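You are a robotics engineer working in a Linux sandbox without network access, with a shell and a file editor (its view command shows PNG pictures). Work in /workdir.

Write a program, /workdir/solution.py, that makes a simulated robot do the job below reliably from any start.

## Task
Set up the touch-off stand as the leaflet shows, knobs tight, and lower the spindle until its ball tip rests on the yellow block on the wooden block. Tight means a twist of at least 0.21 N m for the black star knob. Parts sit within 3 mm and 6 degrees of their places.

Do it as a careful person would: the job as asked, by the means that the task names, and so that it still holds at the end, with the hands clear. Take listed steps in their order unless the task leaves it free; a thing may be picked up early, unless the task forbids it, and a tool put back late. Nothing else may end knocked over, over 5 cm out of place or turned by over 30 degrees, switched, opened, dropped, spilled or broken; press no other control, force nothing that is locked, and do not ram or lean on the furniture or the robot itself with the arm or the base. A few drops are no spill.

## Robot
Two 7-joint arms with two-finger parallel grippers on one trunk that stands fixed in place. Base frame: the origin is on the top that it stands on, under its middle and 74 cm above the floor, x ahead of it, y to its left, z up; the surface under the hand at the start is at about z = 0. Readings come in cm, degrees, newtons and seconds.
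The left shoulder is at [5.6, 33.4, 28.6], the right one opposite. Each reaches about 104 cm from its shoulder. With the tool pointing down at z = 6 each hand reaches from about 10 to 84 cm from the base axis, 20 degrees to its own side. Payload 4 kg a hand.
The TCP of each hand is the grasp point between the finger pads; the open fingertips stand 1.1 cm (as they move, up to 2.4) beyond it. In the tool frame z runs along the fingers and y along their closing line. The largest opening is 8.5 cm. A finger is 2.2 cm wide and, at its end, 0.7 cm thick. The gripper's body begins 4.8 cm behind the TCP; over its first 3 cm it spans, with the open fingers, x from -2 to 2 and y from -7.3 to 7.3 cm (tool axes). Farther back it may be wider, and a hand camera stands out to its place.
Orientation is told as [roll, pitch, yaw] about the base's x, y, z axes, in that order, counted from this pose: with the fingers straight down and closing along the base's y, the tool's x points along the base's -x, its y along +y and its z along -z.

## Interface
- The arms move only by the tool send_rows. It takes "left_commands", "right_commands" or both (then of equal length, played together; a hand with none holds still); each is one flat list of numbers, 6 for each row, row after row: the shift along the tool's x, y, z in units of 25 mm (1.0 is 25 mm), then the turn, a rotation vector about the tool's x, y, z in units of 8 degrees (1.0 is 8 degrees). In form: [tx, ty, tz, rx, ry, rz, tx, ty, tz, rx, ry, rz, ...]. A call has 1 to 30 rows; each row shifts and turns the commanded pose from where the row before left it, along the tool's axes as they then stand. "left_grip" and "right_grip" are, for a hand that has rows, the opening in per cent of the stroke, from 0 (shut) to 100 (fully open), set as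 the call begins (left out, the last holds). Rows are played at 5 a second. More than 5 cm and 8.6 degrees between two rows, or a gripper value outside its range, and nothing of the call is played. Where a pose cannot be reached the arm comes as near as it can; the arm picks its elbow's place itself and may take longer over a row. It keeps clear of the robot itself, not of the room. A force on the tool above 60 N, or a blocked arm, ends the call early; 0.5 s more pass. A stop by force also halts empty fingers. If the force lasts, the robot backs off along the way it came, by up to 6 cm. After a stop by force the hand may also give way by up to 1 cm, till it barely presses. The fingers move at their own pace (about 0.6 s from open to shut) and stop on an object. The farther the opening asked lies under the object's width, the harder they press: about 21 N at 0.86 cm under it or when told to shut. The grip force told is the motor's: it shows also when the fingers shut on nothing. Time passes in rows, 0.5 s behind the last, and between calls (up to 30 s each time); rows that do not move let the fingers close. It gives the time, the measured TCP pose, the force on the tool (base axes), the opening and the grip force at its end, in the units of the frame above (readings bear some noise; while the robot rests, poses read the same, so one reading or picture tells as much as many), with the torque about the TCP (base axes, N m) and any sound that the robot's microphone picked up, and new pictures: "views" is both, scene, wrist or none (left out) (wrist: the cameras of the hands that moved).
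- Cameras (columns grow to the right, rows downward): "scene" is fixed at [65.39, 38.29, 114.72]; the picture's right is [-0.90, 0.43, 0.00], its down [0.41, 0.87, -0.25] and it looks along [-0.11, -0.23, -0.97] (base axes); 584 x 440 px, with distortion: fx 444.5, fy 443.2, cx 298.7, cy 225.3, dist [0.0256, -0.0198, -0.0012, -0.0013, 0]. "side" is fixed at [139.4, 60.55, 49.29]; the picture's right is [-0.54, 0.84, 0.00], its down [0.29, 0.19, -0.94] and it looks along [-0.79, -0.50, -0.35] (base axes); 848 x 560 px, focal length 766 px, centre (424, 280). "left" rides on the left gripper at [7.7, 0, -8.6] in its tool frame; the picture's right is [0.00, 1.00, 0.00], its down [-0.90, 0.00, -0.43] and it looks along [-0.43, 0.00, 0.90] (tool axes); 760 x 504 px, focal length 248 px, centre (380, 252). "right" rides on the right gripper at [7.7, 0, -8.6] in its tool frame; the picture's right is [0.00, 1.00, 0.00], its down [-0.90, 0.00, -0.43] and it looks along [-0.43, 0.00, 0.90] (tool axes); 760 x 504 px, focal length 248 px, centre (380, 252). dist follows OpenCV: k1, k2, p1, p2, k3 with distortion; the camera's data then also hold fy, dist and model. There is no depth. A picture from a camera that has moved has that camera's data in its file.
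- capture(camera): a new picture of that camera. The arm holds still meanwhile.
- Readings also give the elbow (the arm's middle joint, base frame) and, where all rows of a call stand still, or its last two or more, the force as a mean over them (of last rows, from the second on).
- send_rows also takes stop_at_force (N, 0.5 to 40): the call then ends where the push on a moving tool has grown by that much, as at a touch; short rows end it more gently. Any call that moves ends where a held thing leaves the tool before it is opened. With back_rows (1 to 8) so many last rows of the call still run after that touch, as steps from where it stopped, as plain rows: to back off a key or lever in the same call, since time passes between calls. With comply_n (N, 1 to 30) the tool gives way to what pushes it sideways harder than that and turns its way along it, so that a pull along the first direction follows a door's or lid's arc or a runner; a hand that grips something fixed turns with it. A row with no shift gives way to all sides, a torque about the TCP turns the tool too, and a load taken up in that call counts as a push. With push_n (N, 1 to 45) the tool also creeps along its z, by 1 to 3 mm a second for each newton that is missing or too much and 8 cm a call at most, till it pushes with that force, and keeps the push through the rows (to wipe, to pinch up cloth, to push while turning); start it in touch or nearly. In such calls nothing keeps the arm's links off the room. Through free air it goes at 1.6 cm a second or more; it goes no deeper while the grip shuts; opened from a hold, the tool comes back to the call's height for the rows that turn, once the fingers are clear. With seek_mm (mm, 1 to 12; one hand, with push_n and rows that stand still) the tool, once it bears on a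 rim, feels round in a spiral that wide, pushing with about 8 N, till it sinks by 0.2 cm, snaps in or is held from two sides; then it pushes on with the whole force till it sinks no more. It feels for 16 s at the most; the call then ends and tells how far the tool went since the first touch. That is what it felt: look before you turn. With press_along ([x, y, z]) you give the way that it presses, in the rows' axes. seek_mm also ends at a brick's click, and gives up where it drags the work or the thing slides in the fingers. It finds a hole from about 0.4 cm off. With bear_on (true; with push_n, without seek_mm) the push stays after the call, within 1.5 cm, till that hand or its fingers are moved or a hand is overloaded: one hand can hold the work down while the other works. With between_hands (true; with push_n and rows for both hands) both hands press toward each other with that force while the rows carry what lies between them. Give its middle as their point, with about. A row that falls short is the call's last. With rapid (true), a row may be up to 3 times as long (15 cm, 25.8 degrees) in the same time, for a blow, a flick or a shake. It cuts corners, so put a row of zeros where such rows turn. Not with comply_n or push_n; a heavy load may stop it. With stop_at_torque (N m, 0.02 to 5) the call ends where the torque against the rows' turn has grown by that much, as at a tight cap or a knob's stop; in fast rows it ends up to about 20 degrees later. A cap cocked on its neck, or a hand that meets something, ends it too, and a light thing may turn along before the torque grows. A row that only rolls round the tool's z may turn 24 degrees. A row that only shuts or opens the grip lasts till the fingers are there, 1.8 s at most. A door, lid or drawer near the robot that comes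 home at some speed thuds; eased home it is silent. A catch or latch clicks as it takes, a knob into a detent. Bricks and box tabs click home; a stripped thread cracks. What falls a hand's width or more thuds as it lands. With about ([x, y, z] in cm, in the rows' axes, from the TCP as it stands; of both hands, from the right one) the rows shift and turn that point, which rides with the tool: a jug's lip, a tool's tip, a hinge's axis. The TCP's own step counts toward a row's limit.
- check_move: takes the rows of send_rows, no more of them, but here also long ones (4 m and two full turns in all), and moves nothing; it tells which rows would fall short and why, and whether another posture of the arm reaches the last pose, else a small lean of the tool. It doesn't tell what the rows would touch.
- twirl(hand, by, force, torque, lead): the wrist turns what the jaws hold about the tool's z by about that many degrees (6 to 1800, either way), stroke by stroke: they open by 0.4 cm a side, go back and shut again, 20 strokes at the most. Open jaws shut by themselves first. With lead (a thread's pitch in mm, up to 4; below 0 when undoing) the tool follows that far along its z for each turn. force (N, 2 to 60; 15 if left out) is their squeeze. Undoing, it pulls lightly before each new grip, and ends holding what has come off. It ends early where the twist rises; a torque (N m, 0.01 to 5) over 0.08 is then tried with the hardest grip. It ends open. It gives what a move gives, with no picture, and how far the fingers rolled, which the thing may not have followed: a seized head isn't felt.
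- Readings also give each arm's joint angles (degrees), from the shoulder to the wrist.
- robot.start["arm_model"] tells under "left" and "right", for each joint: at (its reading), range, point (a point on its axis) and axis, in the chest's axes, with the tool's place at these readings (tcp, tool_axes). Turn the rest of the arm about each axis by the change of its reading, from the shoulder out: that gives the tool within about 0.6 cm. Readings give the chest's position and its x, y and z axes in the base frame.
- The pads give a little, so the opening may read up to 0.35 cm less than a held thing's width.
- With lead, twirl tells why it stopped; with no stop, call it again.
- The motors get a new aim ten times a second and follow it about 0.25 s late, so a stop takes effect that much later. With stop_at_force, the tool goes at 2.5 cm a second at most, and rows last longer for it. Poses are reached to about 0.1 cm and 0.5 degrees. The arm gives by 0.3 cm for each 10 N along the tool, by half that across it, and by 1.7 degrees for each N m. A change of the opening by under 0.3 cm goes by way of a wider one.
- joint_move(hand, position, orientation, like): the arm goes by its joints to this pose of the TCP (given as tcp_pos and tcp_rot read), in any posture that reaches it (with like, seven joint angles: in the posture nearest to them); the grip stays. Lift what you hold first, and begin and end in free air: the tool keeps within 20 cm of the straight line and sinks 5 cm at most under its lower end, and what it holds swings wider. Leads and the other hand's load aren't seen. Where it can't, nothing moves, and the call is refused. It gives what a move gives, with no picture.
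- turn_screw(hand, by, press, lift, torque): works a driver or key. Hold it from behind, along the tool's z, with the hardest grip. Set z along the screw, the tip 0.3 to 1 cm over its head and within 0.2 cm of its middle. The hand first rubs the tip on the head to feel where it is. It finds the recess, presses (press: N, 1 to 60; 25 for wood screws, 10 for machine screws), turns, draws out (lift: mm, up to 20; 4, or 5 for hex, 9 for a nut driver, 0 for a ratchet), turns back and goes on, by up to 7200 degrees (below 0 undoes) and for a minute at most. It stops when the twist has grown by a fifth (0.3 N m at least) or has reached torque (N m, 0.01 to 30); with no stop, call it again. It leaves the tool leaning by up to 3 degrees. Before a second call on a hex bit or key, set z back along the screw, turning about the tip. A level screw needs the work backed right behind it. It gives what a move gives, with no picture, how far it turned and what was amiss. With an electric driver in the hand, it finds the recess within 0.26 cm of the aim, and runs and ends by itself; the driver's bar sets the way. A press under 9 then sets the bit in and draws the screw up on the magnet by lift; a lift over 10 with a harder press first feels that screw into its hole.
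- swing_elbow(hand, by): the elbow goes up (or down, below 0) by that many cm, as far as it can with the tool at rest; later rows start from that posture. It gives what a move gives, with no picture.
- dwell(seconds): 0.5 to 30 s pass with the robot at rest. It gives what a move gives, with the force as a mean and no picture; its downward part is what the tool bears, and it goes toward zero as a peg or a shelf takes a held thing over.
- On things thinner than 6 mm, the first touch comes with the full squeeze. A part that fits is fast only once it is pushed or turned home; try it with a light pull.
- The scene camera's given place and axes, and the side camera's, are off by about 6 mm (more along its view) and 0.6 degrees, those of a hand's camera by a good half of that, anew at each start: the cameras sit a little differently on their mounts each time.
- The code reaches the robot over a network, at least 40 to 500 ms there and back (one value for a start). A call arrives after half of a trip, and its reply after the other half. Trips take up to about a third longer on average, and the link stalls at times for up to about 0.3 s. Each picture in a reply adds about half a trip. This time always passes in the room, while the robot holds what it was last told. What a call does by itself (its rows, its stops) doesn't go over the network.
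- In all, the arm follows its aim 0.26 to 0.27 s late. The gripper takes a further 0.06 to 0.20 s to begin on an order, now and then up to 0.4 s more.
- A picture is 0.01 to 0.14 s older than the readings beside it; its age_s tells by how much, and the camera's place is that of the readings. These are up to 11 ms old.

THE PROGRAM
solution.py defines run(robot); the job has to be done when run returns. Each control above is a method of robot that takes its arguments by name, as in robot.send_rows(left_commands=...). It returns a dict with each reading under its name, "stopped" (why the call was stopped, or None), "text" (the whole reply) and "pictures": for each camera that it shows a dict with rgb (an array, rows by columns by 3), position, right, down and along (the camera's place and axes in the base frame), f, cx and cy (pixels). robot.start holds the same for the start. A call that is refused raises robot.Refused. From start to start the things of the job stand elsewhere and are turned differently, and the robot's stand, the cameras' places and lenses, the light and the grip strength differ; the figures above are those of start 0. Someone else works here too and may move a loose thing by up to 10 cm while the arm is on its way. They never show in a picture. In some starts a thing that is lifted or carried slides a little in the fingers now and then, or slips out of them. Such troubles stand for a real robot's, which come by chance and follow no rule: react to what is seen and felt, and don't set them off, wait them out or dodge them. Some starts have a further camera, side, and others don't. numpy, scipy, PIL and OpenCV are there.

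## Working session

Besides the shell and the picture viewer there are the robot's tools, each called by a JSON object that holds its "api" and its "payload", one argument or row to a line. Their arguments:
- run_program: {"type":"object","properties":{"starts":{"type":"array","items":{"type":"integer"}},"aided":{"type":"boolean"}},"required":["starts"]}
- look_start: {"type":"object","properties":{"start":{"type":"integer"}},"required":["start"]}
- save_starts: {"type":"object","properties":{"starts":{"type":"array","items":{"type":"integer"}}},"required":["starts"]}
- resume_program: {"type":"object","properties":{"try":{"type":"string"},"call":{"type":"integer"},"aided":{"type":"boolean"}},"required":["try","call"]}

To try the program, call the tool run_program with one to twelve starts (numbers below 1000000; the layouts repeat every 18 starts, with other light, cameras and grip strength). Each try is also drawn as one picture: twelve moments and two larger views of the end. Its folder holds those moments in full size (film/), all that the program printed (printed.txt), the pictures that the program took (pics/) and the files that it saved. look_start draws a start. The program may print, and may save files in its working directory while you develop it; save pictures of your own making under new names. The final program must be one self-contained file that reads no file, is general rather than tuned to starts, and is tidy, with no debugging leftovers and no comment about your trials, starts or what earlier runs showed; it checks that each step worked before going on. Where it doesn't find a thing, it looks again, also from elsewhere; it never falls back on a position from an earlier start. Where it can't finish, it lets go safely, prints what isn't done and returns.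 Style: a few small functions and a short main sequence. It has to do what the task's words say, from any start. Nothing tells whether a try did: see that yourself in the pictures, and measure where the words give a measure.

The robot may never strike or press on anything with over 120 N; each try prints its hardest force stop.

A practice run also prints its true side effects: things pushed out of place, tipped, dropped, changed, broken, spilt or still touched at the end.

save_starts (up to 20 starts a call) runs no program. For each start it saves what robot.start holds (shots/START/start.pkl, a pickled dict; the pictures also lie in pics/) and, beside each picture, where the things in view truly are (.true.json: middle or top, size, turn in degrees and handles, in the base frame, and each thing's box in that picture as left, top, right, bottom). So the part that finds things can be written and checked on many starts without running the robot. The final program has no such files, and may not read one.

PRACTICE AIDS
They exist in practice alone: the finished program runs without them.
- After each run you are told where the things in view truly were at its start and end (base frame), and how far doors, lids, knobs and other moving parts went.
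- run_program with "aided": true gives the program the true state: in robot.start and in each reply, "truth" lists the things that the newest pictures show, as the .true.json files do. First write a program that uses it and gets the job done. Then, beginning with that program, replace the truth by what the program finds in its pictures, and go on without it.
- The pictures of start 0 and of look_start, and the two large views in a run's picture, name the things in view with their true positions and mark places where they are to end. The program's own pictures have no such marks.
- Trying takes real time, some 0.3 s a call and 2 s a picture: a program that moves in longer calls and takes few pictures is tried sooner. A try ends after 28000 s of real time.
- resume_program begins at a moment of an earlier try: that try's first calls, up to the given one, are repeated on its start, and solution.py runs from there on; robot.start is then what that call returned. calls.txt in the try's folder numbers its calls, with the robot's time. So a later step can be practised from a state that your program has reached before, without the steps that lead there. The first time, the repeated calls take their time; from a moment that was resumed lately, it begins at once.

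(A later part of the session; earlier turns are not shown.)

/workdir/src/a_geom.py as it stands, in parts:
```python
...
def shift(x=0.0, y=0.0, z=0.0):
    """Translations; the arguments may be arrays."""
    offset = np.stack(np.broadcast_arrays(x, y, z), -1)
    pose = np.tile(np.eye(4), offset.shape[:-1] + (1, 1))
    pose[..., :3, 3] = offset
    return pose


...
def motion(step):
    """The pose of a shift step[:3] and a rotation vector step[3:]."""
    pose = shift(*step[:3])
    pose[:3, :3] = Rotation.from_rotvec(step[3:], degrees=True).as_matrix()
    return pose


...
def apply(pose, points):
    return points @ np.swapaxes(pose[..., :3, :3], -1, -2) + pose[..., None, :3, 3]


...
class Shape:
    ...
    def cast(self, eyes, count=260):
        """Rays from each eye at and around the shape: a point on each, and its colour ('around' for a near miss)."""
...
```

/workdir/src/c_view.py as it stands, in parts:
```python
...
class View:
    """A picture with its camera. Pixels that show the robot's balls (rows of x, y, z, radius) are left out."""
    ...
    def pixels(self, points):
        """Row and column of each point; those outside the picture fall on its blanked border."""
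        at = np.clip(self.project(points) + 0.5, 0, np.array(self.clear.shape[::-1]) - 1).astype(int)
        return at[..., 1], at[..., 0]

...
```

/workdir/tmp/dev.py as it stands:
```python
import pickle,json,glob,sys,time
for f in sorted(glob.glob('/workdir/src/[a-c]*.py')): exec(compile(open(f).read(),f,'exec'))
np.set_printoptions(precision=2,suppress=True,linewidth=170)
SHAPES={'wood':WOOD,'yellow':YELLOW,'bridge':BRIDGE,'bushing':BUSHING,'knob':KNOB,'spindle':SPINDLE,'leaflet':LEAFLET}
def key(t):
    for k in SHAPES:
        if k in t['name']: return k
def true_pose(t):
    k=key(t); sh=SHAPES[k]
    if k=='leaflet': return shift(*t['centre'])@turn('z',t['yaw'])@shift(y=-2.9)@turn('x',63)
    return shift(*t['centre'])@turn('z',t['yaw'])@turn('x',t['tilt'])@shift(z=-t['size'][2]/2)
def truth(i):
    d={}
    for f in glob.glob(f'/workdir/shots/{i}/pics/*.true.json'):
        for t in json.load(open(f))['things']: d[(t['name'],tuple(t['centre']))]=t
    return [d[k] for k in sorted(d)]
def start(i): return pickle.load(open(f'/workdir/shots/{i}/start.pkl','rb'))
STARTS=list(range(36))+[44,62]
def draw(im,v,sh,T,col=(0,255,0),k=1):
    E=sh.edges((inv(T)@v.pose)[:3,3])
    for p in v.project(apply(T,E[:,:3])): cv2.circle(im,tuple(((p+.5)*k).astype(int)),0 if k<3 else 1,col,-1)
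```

View /workdir/tmp/a.png

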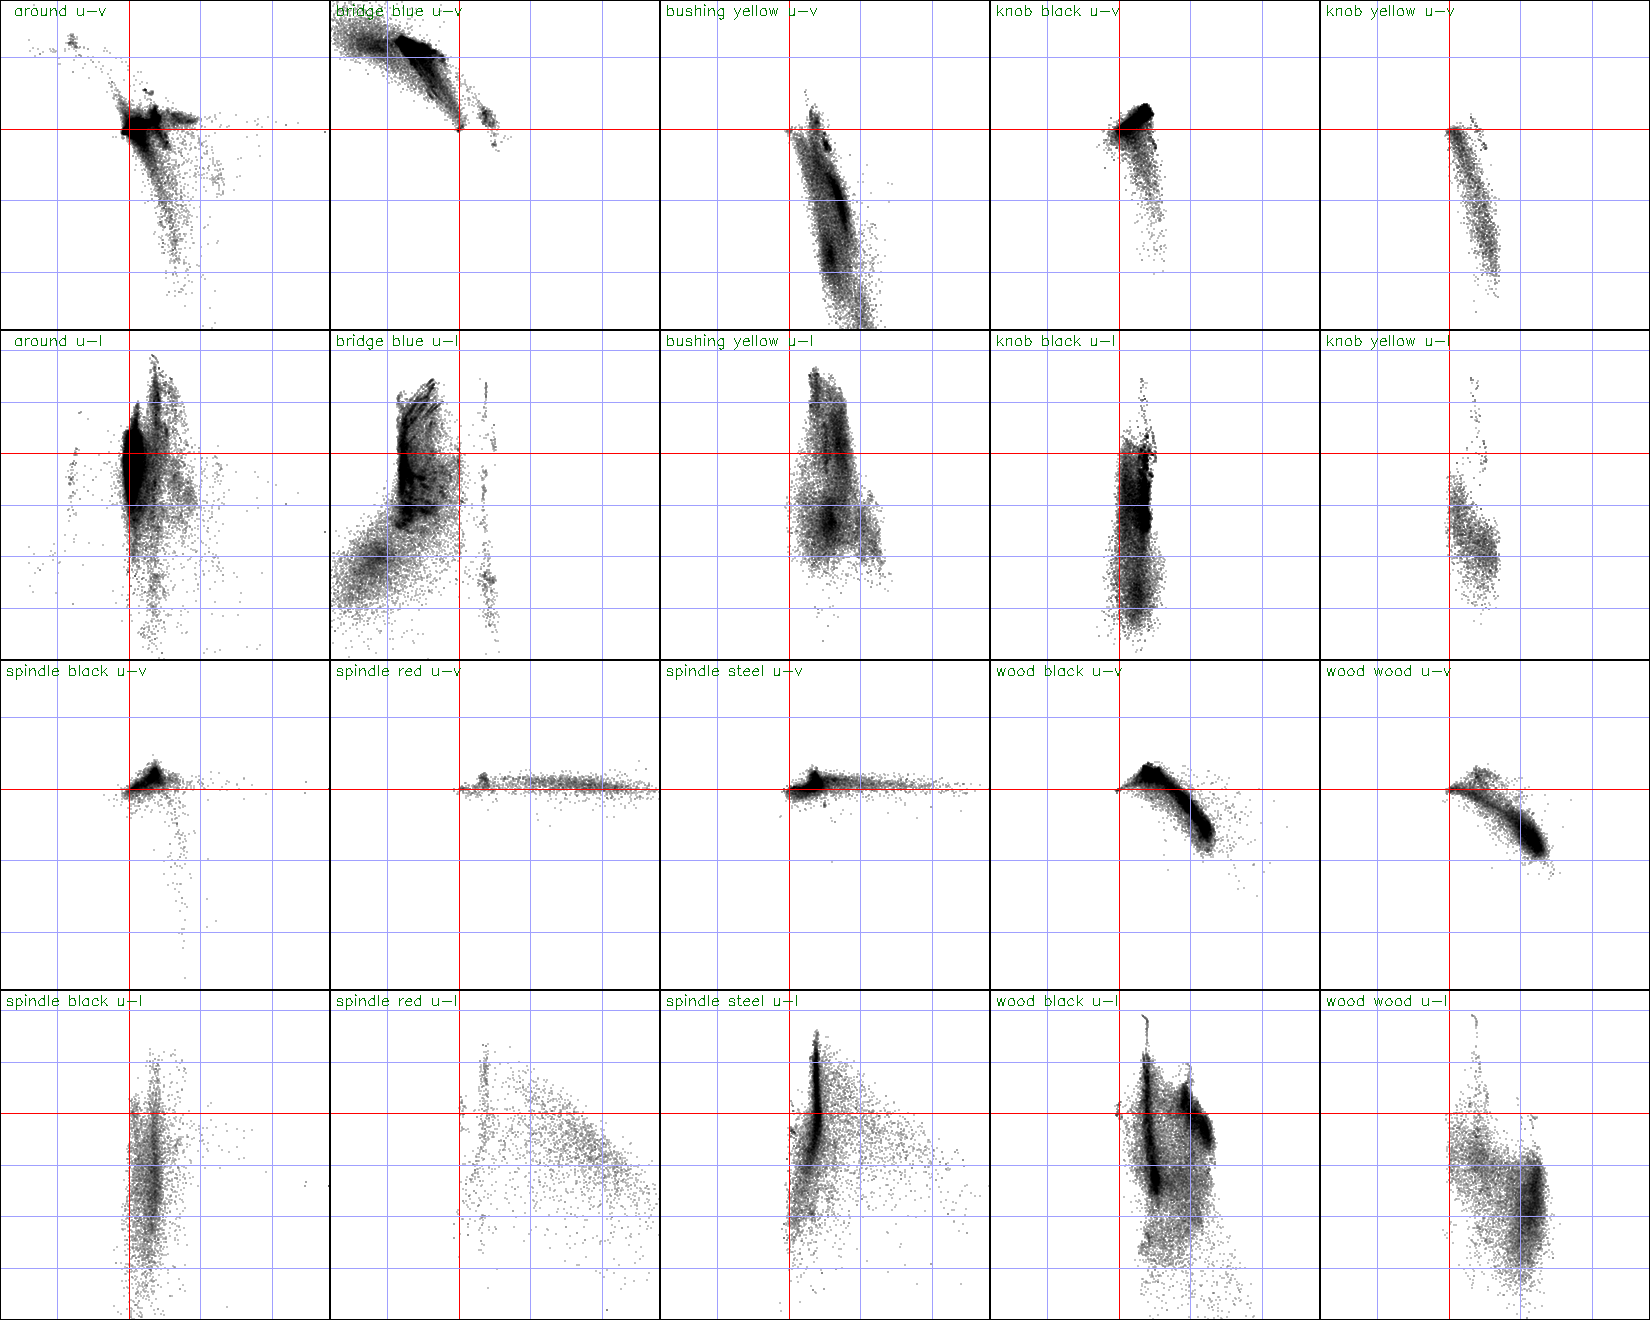

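```bash
cd /workdir; cat > tmp/t5.py <<'E'
exec(open('/workdir/tmp/dev.py').read())
M=motion(np.array([0.086,0.031,-0.184,0.532,0.067,0.014]))
S=shift(59.97,-9.53)
import collections
D=collections.defaultdict(list)
pics=[(p,M) for tag,cam,p,rd,tr in pickle.load(open('/workdir/runs/003_start3/log.pkl','rb')) if cam=='right']
pics+=[(p,np.eye(4)) for i in (3,21) for c,p in start(i)['pictures'].items()]
for pic,m in pics:
    v=View(pic,m,[])
    L=np.log(v.rgb+4); tone=np.dstack([L[...,0]-L[...,1],L[...,2]-L[...,1],L[...,1]])
    g=np.mgrid[10:75:2,-40:40:2,0:1].reshape(3,-1).T.astype(float); px=v.pixels(g); t=tone[px][v.clear[px]>0]
    s=t[:,0]+t[:,1]; ref=np.median(t[abs(s-np.percentile(s,25))<.07],0)
    tone=tone-ref-[.17,.1,0]
    out=[]
    for sh,T in ((STAND,S),(HOLDER,S@shift(21.5,-3.5))):
        pts,col=sh.cast((inv(T)@v.pose)[None,:3,3],1500); px=v.pixels(apply(T,pts[0])); f=tone[px]; ok=v.clear[px]>0
        for c in ('plate','cream','white','yellow'):
            x=f[(col[0]==c)&ok]
            if len(x)>8: x=np.median(x,0); out.append(f'{c} {np.degrees(np.arctan2(x[1],x[0])):.0f} {np.hypot(*x[:2]):.2f} {x[2]:.2f}')
    print(ref,' | '.join(out))
E
python tmp/t5.py
```

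```text
[-0.14 -0.16  4.76] plate -5 0.17 -0.26 | cream -70 0.23 0.03 | yellow -79 0.73 0.44 | cream -82 0.11 0.08 | white -80 0.05 0.42
[-0.13 -0.16  4.85] plate -10 0.18 -0.37 | cream -77 0.12 -0.28 | white 0 0.02 0.26 | yellow -81 0.80 0.41 | cream -82 0.08 -1.18 | white -82 0.08 -1.13
[-0.14 -0.16  4.7 ] plate -9 0.21 -0.40 | cream -70 0.22 0.11 | yellow -79 0.83 0.41 | cream -78 0.07 -1.21 | white -79 0.06 -0.60
[-0.15 -0.17  4.71] plate -5 0.22 -0.30 | cream -66 0.22 0.18 | yellow -78 0.61 0.59 | cream -71 0.10 0.16 | white -64 0.05 0.59
[-0.13 -0.16  4.87] plate -11 0.18 -0.32 | cream -74 0.24 -0.13 | yellow -86 0.63 0.56
[-0.13 -0.16  4.77] plate -69 0.07 -1.26 | cream -85 0.07 -1.39 | yellow -93 0.07 -1.27 | cream -75 0.09 -1.74 | white -76 0.07 -1.32
[-0.14 -0.17  4.7 ] plate -65 0.05 -0.98 | cream -71 0.08 -1.15 | yellow -89 0.05 -1.28 | cream -80 0.10 0.18 | white -78 0.04 -1.15
[-0.15 -0.17  4.67] plate -7 0.24 -0.26 | cream -70 0.22 0.03 | yellow -85 0.82 0.69
[-0.15 -0.17  4.79] plate -5 0.20 -0.40
[-0.13 -0.16  4.77] plate -10 0.25 -0.41 | cream -65 0.26 -0.19 | yellow -84 0.83 0.54 | cream -82 0.11 0.16 | white -86 0.06 0.43
[-0.15 -0.17  4.77] plate -11 0.24 -0.49 | cream -68 0.21 -0.15 | yellow -50 0.10 -0.40 | cream -72 0.07 -1.37 | white -72 0.06 -0.06
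[-0.15 -0.17  4.79] plate -9 0.25 -0.43 | cream -52 0.08 -1.33 | yellow -79 0.52 -0.21 | cream -70 0.10 0.16 | white -63 0.06 0.43
[-0.15 -0.17  4.88] plate -4 0.21 -0.28 | cream -66 0.24 0.03 | yellow -86 0.49 0.62
[-0.13 -0.16  4.68] plate -7 0.21 -0.28 | cream -69 0.25 -0.04 | yellow -84 0.55 0.62 | cream -84 0.11 0.14 | white -90 0.05 0.53
[-0.14 -0.16  4.85] plate -10 0.23 -0.38 | cream -70 0.23 0.08 | yellow -84 0.76 0.50 | cream -78 0.10 0.09 | white -83 0.05 0.46
[-0.15 -0.17  4.64] plate -7 0.26 -0.34 | cream -62 0.15 -0.12 | yellow -83 0.74 0.63 | cream -70 0.10 0.20 | white -64 0.05 0.49
[-0.15 -0.17  4.78] plate -5 0.22 -0.27 | cream -66 0.24 0.04 | yellow -82 0.74 0.60 | cream -73 0.11 0.06 | white -65 0.05 0.48
[-0.13 -0.16  4.72] plate -5 0.15 -0.14 | cream -73 0.22 0.12 | yellow -81 0.53 0.57 | cream -86 0.12 0.14 | white -93 0.05 0.55
[-0.13 -0.16  4.72] plate -9 0.21 -0.28 | cream -71 0.22 0.04 | yellow -82 0.68 0.61 | cream -83 0.11 0.16 | white -88 0.06 0.55
[-0.15 -0.17  4.74] plate -7 0.24 -0.34 | cream -50 0.09 -0.20 | yellow -82 0.89 0.57 | cream -71 0.10 0.17 | white -65 0.05 0.49
[-0.14 -0.16  4.59] plate -6 0.18 -0.19 | cream -71 0.25 -0.00 | yellow -83 0.57 0.63 | cream -83 0.11 0.10 | white -82 0.05 0.51
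[-0.12 -0.16  4.86] plate -10 0.17 -0.34 | cream -74 0.25 -0.13 | yellow -85 0.63 0.53 | cream -87 0.12 -0.05 | white -90 0.10 -0.07
[-0.13 -0.16  4.62] plate -8 0.19 -0.24 | cream -72 0.22 -0.00 | white 6 0.03 0.59 | yellow -85 0.66 0.65 | cream -79 0.10 -1.22 | white -81 0.07 0.03
[-0.15 -0.17  4.71] plate -2 0.19 -0.16 | cream -65 0.22 0.14 | yellow -82 0.51 0.69 | cream -70 0.12 0.02 | white -72 0.14 0.18
[-0.14 -0.17  4.69] plate -7 0.19 -0.37 | cream -71 0.23 -0.05 | yellow -81 0.71 0.57 | cream -83 0.11 0.08 | white -81 0.05 0.53
[-0.12 -0.16  4.82] plate -10 0.17 -0.36 | cream -75 0.25 -0.02 | yellow -83 0.64 0.54 | cream -89 0.12 0.05 | white -99 0.06 0.48
[-0.13 -0.16  4.7 ] plate -6 0.16 -0.22 | cream -72 0.24 0.06 | yellow -85 0.63 0.68 | cream -85 0.11 0.15 | white -86 0.07 0.41
[-0.15 -0.17  4.74] plate -4 0.21 -0.37 | cream -66 0.22 0.15 | yellow -80 0.65 0.61 | cream -75 0.11 0.10 | white -61 0.05 0.52
[-0.14 -0.14  4.65] plate -3 0.18 -0.14 | cream -65 0.19 0.24 | yellow -78 0.58 0.57 | cream -73 0.07 0.29 | white -74 0.05 0.44
[-0.14 -0.16  4.79] plate -12 0.19 -0.32 | cream -71 0.21 -0.03 | yellow -83 0.69 0.55 | cream -83 0.10 0.16 | white -98 0.06 0.42
[-0.1  -0.17  4.72] plate -12 0.16 -0.19 | cream -74 0.23 -0.04 | white -15 0.09 0.01 | yellow -75 0.06 -0.78 | cream -89 0.12 0.10 | white -93 0.10 0.19
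[-0.16 -0.16  4.69] plate -10 0.26 -0.34 | cream -67 0.22 0.16 | yellow -81 0.80 0.57 | cream -72 0.10 0.16 | white -67 0.06 0.32
[-0.11 -0.16  4.68] plate -10 0.17 -0.12 | cream -66 0.16 0.17 | yellow -81 0.63 0.55 | cream -89 0.07 0.25 | white -89 0.05 0.50
[-0.14 -0.16  4.61] plate -13 0.15 -0.27 | cream -73 0.17 0.06 | yellow -78 0.75 0.51 | cream -86 0.09 0.22 | white -82 0.06 0.45
[-0.09 -0.15  4.66] plate -9 0.18 -0.21 | cream -69 0.22 -0.05 | white -14 0.14 -0.18 | yellow -49 0.06 -0.77 | cream -85 0.11 0.08 | white -95 0.11 0.02
[-0.14 -0.16  4.46] plate -9 0.27 -0.37 | cream -66 0.17 0.11 | yellow -78 0.76 0.45 | cream -72 0.07 0.20 | white -69 0.05 0.17
```

```bash
cd /workdir; python - <<'E'
exec(open('/workdir/tmp/dev.py').read())
for i in range(18):
    print(i,' | '.join(f"{key(t)[:5]} {t['centre'][0]:.0f},{t['centre'][1]:.0f},{t['centre'][2]} y{t['yaw']:.0f}"+(f" T{t['tilt']}" if t['tilt'] else '') for t in truth(i)))
print([t for t in truth(8) if key(t)=='knob'])
print(start(0)['arm_model']['left'])
for i in STARTS: print(i,start(i)['chest position'],list(start(i)['pictures']),start(i)['left_tcp_pos'],start(i)['right_tcp_pos'], np.round(start(i)['left_joint angles']),np.round(start(i)['right_joint angles']))
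E
```

```text
0 spind 56,-4,1.8 y-120 T90 | knob 21,18,1.2 y110 | knob 22,2,1.2 y134 | bridg 88,-1,0.8 y34 | bushi 30,-2,1.6 y175 | wood 66,23,2.1 y-9 | leafl 50,-20,13.3 y171 | yello 89,15,1.2 y20
1 spind 49,7,3.2 y5 T90 | knob 17,4,1.2 y-66 | knob 24,23,1.2 y100 | bridg 86,0,0.8 y-102 | bushi 21,-11,1.6 y-16 | wood 68,20,2.1 y66 | leafl 55,-20,13.3 y-175 | yello 83,27,1.2 y-65
2 spind 59,-2,1.8 y66 T90 | knob 18,23,1.2 y118 | knob 31,4,1.2 y91 | bridg 89,19,0.8 y-14 | bushi 38,22,1.6 y-171 | wood 69,16,2.1 y80 | leafl 47,-18,13.3 y178 | yello 54,22,1.2 y-165
3 spind 68,-19,1.8 y86 T90 | knob 65,1,1.2 y-3 | knob 96,0,1.2 y-19 | bridg 29,-9,0.8 y98 | bushi 59,-24,1.6 y-4 | wood 54,-33,2.1 y-176 | leafl 59,17,13.3 y2 | yello 54,1,1.2 y-14
4 spind 73,-32,1.8 y44 T90 | knob 66,-20,1.2 y-151 | knob 96,-3,1.2 y-145 | bridg 38,-28,0.8 y11 | bushi 94,5,1.6 y70 | wood 31,-12,2.1 y106 | leafl 55,19,13.3 y17 | yello 25,6,1.2 y166
5 spind 52,-22,1.8 y60 T90 | knob 74,0,1.2 y-159 | knob 94,-7,1.2 y-51 | bridg 19,-7,0.8 y2 | bushi 64,2,1.6 y-126 | wood 34,-23,2.1 y-157 | leafl 44,21,13.3 y4 | yello 25,-33,1.2 y-11
6 spind 77,-2,1.8 y-147 T90 | knob 64,-22,1.2 y-31 | knob 73,-22,1.2 y172 | bridg 23,-24,0.8 y-106 | bushi 41,-6,1.6 y-32 | wood 52,-22,2.1 y168 | leafl 53,17,13.3 y-1 | yello 38,-21,1.2 y-90
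7 spind 55,20,1.8 y146 T90 | knob 16,13,1.2 y85 | knob 39,-0,1.2 y-14 | bridg 91,4,0.8 y130 | bushi 19,-1,1.6 y118 | wood 67,19,2.1 y-100 | leafl 56,-14,13.3 y180 | yello 70,33,1.2 y139
8 spind 62,6,1.8 y65 T90 | knob 67,7,1.5 y-152 T91 | knob 84,-4,1.2 y34 | bridg 38,-15,0.8 y123 | bushi 92,-6,1.6 y163 | wood 68,-23,2.1 y4 | leafl 64,19,13.3 y-9 | yello 22,-19,1.2 y-1
9 spind 38,2,1.8 y-141 T90 | knob 29,-16,1.2 y-147 | knob 34,-23,1.2 y-142 | bridg 27,28,0.8 y-164 | bushi 10,-4,1.6 y-166 | wood 36,52,2.1 y-149 | leafl 56,8,13.3 y-82 | yello 16,43,1.2 y-134
10 spind 38,22,1.8 y-149 T90 | knob 10,8,1.2 y106 | knob 27,2,1.2 y-68 | bridg 92,7,0.8 y68 | bushi 18,12,1.6 y-120 | wood 66,24,2.1 y29 | leafl 44,-21,13.3 y169 | yello 81,24,1.2 y-111
11 spind 14,-15,1.8 y-135 T90 | knob 34,-40,1.2 y173 | knob 38,-19,1.2 y-31 | bridg 44,14,0.8 y0 | bushi 18,-49,1.6 y-18 | wood 22,6,2.1 y159 | leafl 55,-18,13.3 y-94 | yello 7,10,1.2 y32
12 spind 13,16,1.8 y-113 T90 | knob 26,5,1.2 y-99 | knob 31,-6,1.2 y36 | bridg 88,0,0.8 y-67 | bushi 18,-2,1.6 y-17 | wood 72,25,2.1 y117 | leafl 56,-20,13.3 y179 | yello 75,12,1.2 y-25
13 spind 8,16,1.8 y93 T90 | knob 15,-8,1.2 y-32 | knob 37,-19,1.2 y104 | bridg 40,44,0.8 y72 | bushi 12,1,1.6 y145 | wood 23,33,2.1 y-35 | leafl 49,10,13.3 y-87 | yello 24,44,1.2 y141
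14 spind 37,-22,1.8 y138 T90 | knob 14,-1,1.2 y141 | knob 25,-42,1.2 y144 | bridg 36,29,0.8 y-24 | bushi 35,-41,1.6 y-125 | wood 7,13,2.1 y163 | leafl 52,-2,13.3 y-96 | yello 20,16,1.2 y14
15 spind 20,-30,1.8 y128 T90 | knob 14,-15,1.2 y150 | knob 30,-33,1.2 y-173 | bridg 30,34,0.8 y112 | bushi 36,6,1.6 y81 | wood 21,54,2.1 y7 | leafl 52,4,13.3 y-93 | yello 15,21,1.2 y-162
16 spind 65,-1,2.1 y151 T92 | knob 55,3,1.2 y-72 | knob 96,0,1.2 y120 | bridg 29,-3,0.8 y174 | bushi 66,-22,1.6 y99 | wood 48,-33,2.1 y-132 | leafl 55,19,13.3 y-5 | yello 30,-23,1.2 y-111
17 spind -0,13,1.8 y-175 T90 | knob 26,22,1.2 y-156 | knob 40,23,1.2 y-137 | bridg 79,-1,0.8 y134 | bushi 21,7,1.6 y-119 | wood 48,-2,2.1 y3 | leafl 41,-22,13.3 y168 | yello 59,26,1.2 y-47
[{'name': 'black star knob', 'centre': [67.0, 7.2, 1.5], 'size': [3.2, 3.0, 2.4], 'yaw': -152.0, 'tilt': 91, 'foot_top_z': [-0.6, 3.7], 'box': [354, 315, 368, 330]}, {'name': 'black star knob', 'centre': [83.7, -4.2, 1.2], 'size': [3.2, 3.0, 2.4], 'yaw': 34.0, 'tilt': 0, 'foot_top_z': [0.0, 2.4], 'box': [311, 366, 325, 380]}]
{'at': [-40.92, 27.48, -88.19, 90.94, 27.47, 88.33, 132.09], 'range': [[-175.0, 175.0], [-126.0, 126.0], [-175.0, 175.0], [2.0, 145.0], [-175.0, 175.0], [-117.0, 117.0], [-175.0, 175.0]], 'point': [[6.0, 33.0, -12.83], [5.65, 33.41, 0.0], [12.56, 40.25, 18.67], [19.49, 46.22, 37.63], [33.04, 30.37, 37.32], [40.12, 22.5, 37.01], [40.11, 22.49, 20.26]], 'axis': [[0.0, 0.0, -1.0], [-0.655, 0.7557, 0.0], [0.3486, 0.3022, 0.8872], [0.6494, 0.6046, -0.4611], [0.67, -0.7418, -0.0291], [0.7421, 0.6703, -0.0001], [-0.0001, -0.0001, -1.0]], 'slides': [False, False, False, False, False, False, False], 'tcp': [40.11, 22.49, 6.06], 'tool_axes': [[-1.0, 0.0, 0.0001], [0.0, 1.0, -0.0001], [-0.0001, -0.0001, -1.0]]}
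0 [-0.01, 0.01, 28.58] ['scene', 'right', 'left', 'side'] [40.1, 22.49, 34.62] [36.63, -8.64, 40.12] [-41.  28. -88.  91.  28.  88. 132.] [ 34.  11.  -6.  77.   1.  92. 140.]
1 [-0.02, 0.01, 28.59] ['scene', 'right', 'left', 'side'] [42.79, 33.53, 32.79] [45.16, -8.64, 32.47] [-56.  33. -90.  92.  33.  88. 145.] [ 20.  22. -19.  77.   7.  82. 142.]
2 [0.0, 0.01, 28.59] ['scene', 'right', 'left', 'side'] [42.68, 33.59, 35.7] [36.57, -8.72, 34.83] [-56.  24. -81.  88.  24.  88. 155.] [ 23.  12. -19.  86.   4.  82. 138.]
3 [0.0, -0.01, 28.58] ['scene', 'right', 'left', 'side'] [36.59, 8.74, 36.35] [37.25, -27.0, 33.37] [ 18.  12. -26.  84.   5.  85. 136.] [118. -31.  74. 102.  29.  88. 132.]
4 [-0.01, -0.02, 28.59] ['scene', 'right', 'left', 'side'] [45.96, -1.47, 39.83] [41.99, -47.54, 31.64] [ 36.  32. -10.  47.   5. 102. 136.] [  16.   14.   48.   93.  -10.   78. -146.]
5 [0.0, -0.0, 28.58] ['scene', 'right', 'left', 'side'] [53.81, 7.55, 32.16] [33.66, -31.29, 41.09] [ 15.  35. -26.  58.  15.  90. 142.] [ 94. -23.  60.  94.  20.  98. 146.]
6 [-0.02, 0.0, 28.59] ['scene', 'right', 'left', 'side'] [45.85, 3.53, 38.64] [35.39, -29.37, 36.56] [ 36.  26.  -1.  59.   0.  96. 143.] [111. -31.  65.  99.  28.  94. 133.]
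7 [-0.01, 0.01, 28.59] ['scene', 'right', 'left', 'side'] [46.76, 27.7, 33.12] [36.95, -7.06, 33.24] [-40.  38. -88.  84.  38.  93. 135.] [ 46.  13.   8.  87.  -2.  80. 142.]
8 [-0.01, -0.01, 28.57] ['scene', 'right', 'left', 'side'] [35.61, 12.09, 37.04] [32.28, -19.29, 39.81] [ 11.   8. -28.  87.   4.  86. 141.] [ 30.  -2.   3.  92.   0.  90. 153.]
9 [0.01, 0.0, 28.58] ['scene', 'right', 'left', 'side'] [41.03, 35.65, 36.19] [37.54, 2.32, 33.35] [111. -31.  79.  92.  31.  93. 149.] [ 49.  22.   1.  73.  -0.  84. 132.]
10 [-0.01, 0.01, 28.58] ['scene', 'right', 'left', 'side'] [37.09, 27.2, 34.16] [45.2, -8.42, 30.32] [120. -33.  71. 101.  31.  91. 128.] [ 16.  24. -24.  80.  10.  79. 140.]
11 [0.01, -0.01, 28.58] ['scene', 'right', 'left', 'side'] [44.27, 12.49, 33.15] [47.0, -27.3, 34.37] [  1.  22. -41.  81.  14.  83. 139.] [-37.  30. -74.  82.  29.  89. 144.]
12 [-0.01, 0.01, 28.58] ['scene', 'right', 'left', 'side'] [50.42, 37.28, 30.8] [36.78, -7.92, 34.98] [  37.   30.   69.   84.  -28.   85. -148.] [ 26.  12. -16.  85.   4.  83. 138.]
13 [0.01, -0.0, 28.58] ['scene', 'right', 'left', 'side'] [42.7, 45.94, 32.88] [37.51, 2.91, 35.43] [  28.   16.   62.   92.  -14.   81. -144.] [ 48.  23.  -0.  69.   0.  88. 131.]
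14 [-0.0, 0.01, 28.58] ['scene', 'right', 'left', 'side'] [53.78, 7.76, 30.27] [32.76, -18.49, 40.14] [ 18.  34. -20.  62.  11.  86. 145.] [ 26.  -1.  -2.  90.   0.  91. 152.]
15 [0.0, 0.02, 28.58] ['scene', 'right', 'left', 'side'] [42.79, 33.54, 31.11] [45.91, -2.53, 36.18] [118. -35.  84.  98.  35.  87. 142.] [ 33.  27.  -8.  62.   4.  92. 140.]
16 [-0.0, 0.0, 28.57] ['scene', 'right', 'left', 'side'] [44.97, 9.57, 31.72] [37.57, -26.55, 33.46] [ 15.  22. -24.  79.   9.  81. 141.] [121. -32.  73. 101.  31.  89. 129.]
17 [0.01, 0.0, 28.57] ['scene', 'right', 'left', 'side'] [52.61, 38.78, 30.51] [36.18, -10.2, 34.58] [   8.   23.   24.   79.   -9.   80. -165.] [ 20.  10. -21.  89.   4.  82. 139.]
18 [0.01, 0.0, 28.58] ['scene', 'right', 'left', 'side'] [42.69, 33.67, 33.0] [45.39, -7.51, 33.59] [-57.  33. -91.  92.  33.  89. 144.] [ 29.  22.  -6.  74.   2.  84. 145.]
19 [-0.02, 0.01, 28.58] ['scene', 'right', 'left', 'side'] [38.7, 24.87, 37.45] [37.36, -4.36, 31.62] [125. -29.  77.  92.  28.  94. 132.] [ 35.  17. -10.  85.   3.  78. 135.]
20 [0.0, -0.0, 28.57] ['scene', 'right', 'left', 'side'] [45.99, 28.95, 32.23] [36.37, -9.56, 40.99] [132. -42.  83.  90.  41.  94. 132.] [ 34.  10.  -4.  77.   1.  93. 142.]
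21 [-0.0, 0.02, 28.57] ['scene', 'right', 'left', 'side'] [36.96, 7.08, 34.98] [36.86, -27.52, 34.76] [ 34.  13.  -7.  84.   2.  83. 139.] [116. -30.  71. 100.  28.  90. 132.]
22 [0.01, 0.01, 28.58] ['scene', 'right', 'left', 'side'] [45.92, -2.5, 39.1] [40.56, -36.2, 34.89] [ 37.  33. -11.  46.   6. 101. 135.] [111. -36.  75.  95.  35.  94. 144.]
23 [0.01, -0.03, 28.59] ['scene', 'right', 'left', 'side'] [45.26, 8.09, 31.17] [41.38, -35.28, 31.38] [ 18.  23. -21.  78.   8.  80. 140.] [115. -40.  76. 100.  39.  91. 138.]
24 [-0.0, 0.01, 28.59] ['scene', 'right', 'left', 'side'] [54.16, 4.14, 32.59] [42.19, -34.26, 31.83] [ 21.  38. -22.  52.  14.  92. 141.] [118. -40.  77.  98.  39.  92. 137.]
25 [-0.01, 0.02, 28.6] ['scene', 'right', 'left', 'side'] [32.07, 19.65, 40.14] [37.31, -4.92, 32.56] [ 29.  -3.   2.  92.   0.  91. 153.] [ 36.  16.  -8.  85.   2.  80. 136.]
26 [-0.0, 0.01, 28.57] ['scene', 'right', 'left', 'side'] [44.7, 10.76, 32.12] [30.46, -22.08, 40.9] [ 10.  22. -30.  80.  11.  81. 140.] [ 76. -11.  42.  95.   7.  93. 146.]
27 [0.0, -0.01, 28.58] ['scene', 'right', 'left', 'side'] [19.88, 64.37, 40.29] [37.62, -0.37, 31.4] [ -85.    5.  -21.   84.    2.   91. -116.] [ 45.  20.  -1.  80.   0.  80. 134.]
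28 [0.01, -0.01, 28.57] ['scene', 'right', 'left', 'side'] [38.2, 25.59, 38.73] [45.85, -3.38, 36.04] [-53.  17. -86.  88.  17.  91. 148.] [ 31.  26.  -9.  63.   4.  91. 140.]
29 [-0.0, 0.01, 28.59] ['scene', 'right', 'left', 'side'] [36.54, 8.9, 37.93] [30.57, -21.9, 39.94] [ 24.  11. -17.  81.   3.  88. 138.] [ 80. -11.  45.  96.   8.  92. 145.]
30 [-0.0, -0.01, 28.56] ['scene', 'right', 'left', 'side'] [40.96, 35.78, 36.56] [37.39, -4.21, 31.86] [110. -30.  80.  92.  30.  93. 150.] [ 37.  17.  -7.  85.   2.  79. 136.]
31 [0.0, -0.01, 28.56] ['scene', 'right', 'left', 'side'] [41.71, 51.94, 39.97] [37.44, 3.71, 28.1] [  -2.   13.   36.   76.   -8.   93. -144.] [ 49.  25.  -0.  79.   0.  76. 131.]
32 [0.03, 0.01, 28.59] ['scene', 'right', 'left', 'side'] [45.33, 7.59, 35.52] [37.67, -26.44, 36.56] [ 19.  23. -22.  70.   8.  88. 140.] [120. -29.  73.  96.  28.  93. 132.]
33 [0.0, -0.01, 28.58] ['scene', 'right', 'left', 'side'] [37.06, 27.2, 36.04] [37.49, -3.04, 39.47] [  3.   1.  -8.  96.   0.  83. 170.] [ 44.  17.   1.  70.  -0.  93. 137.]
34 [0.01, -0.01, 28.59] ['scene', 'right', 'left', 'side'] [43.57, 14.7, 34.69] [30.24, -22.38, 41.08] [ -8.  21. -49.  81.  16.  85. 139.] [ 84. -13.  47.  95.  10.  94. 142.]
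35 [0.01, -0.01, 28.56] ['scene', 'right', 'left', 'side'] [47.13, 27.09, 33.48] [37.44, -3.72, 32.11] [-33.  25. -62.  83.  22.  85. 151.] [ 38.  17.  -6.  84.   2.  79. 135.]
44 [0.01, 0.01, 28.58] ['scene', 'right', 'left', 'side'] [43.95, 13.49, 35.03] [32.96, -18.13, 40.39] [  6.  18. -30.  79.   9.  85. 145.] [ 28.  -1.  -1.  90.   0.  91. 151.]
62 [-0.0, 0.0, 28.58] ['scene', 'right', 'left', 'side'] [37.02, 6.68, 40.29] [30.56, -21.95, 40.72] [ 25.  14. -21.  74.   5.  93. 135.] [ 84. -12.  47.  95.   9.  93. 143.]
```

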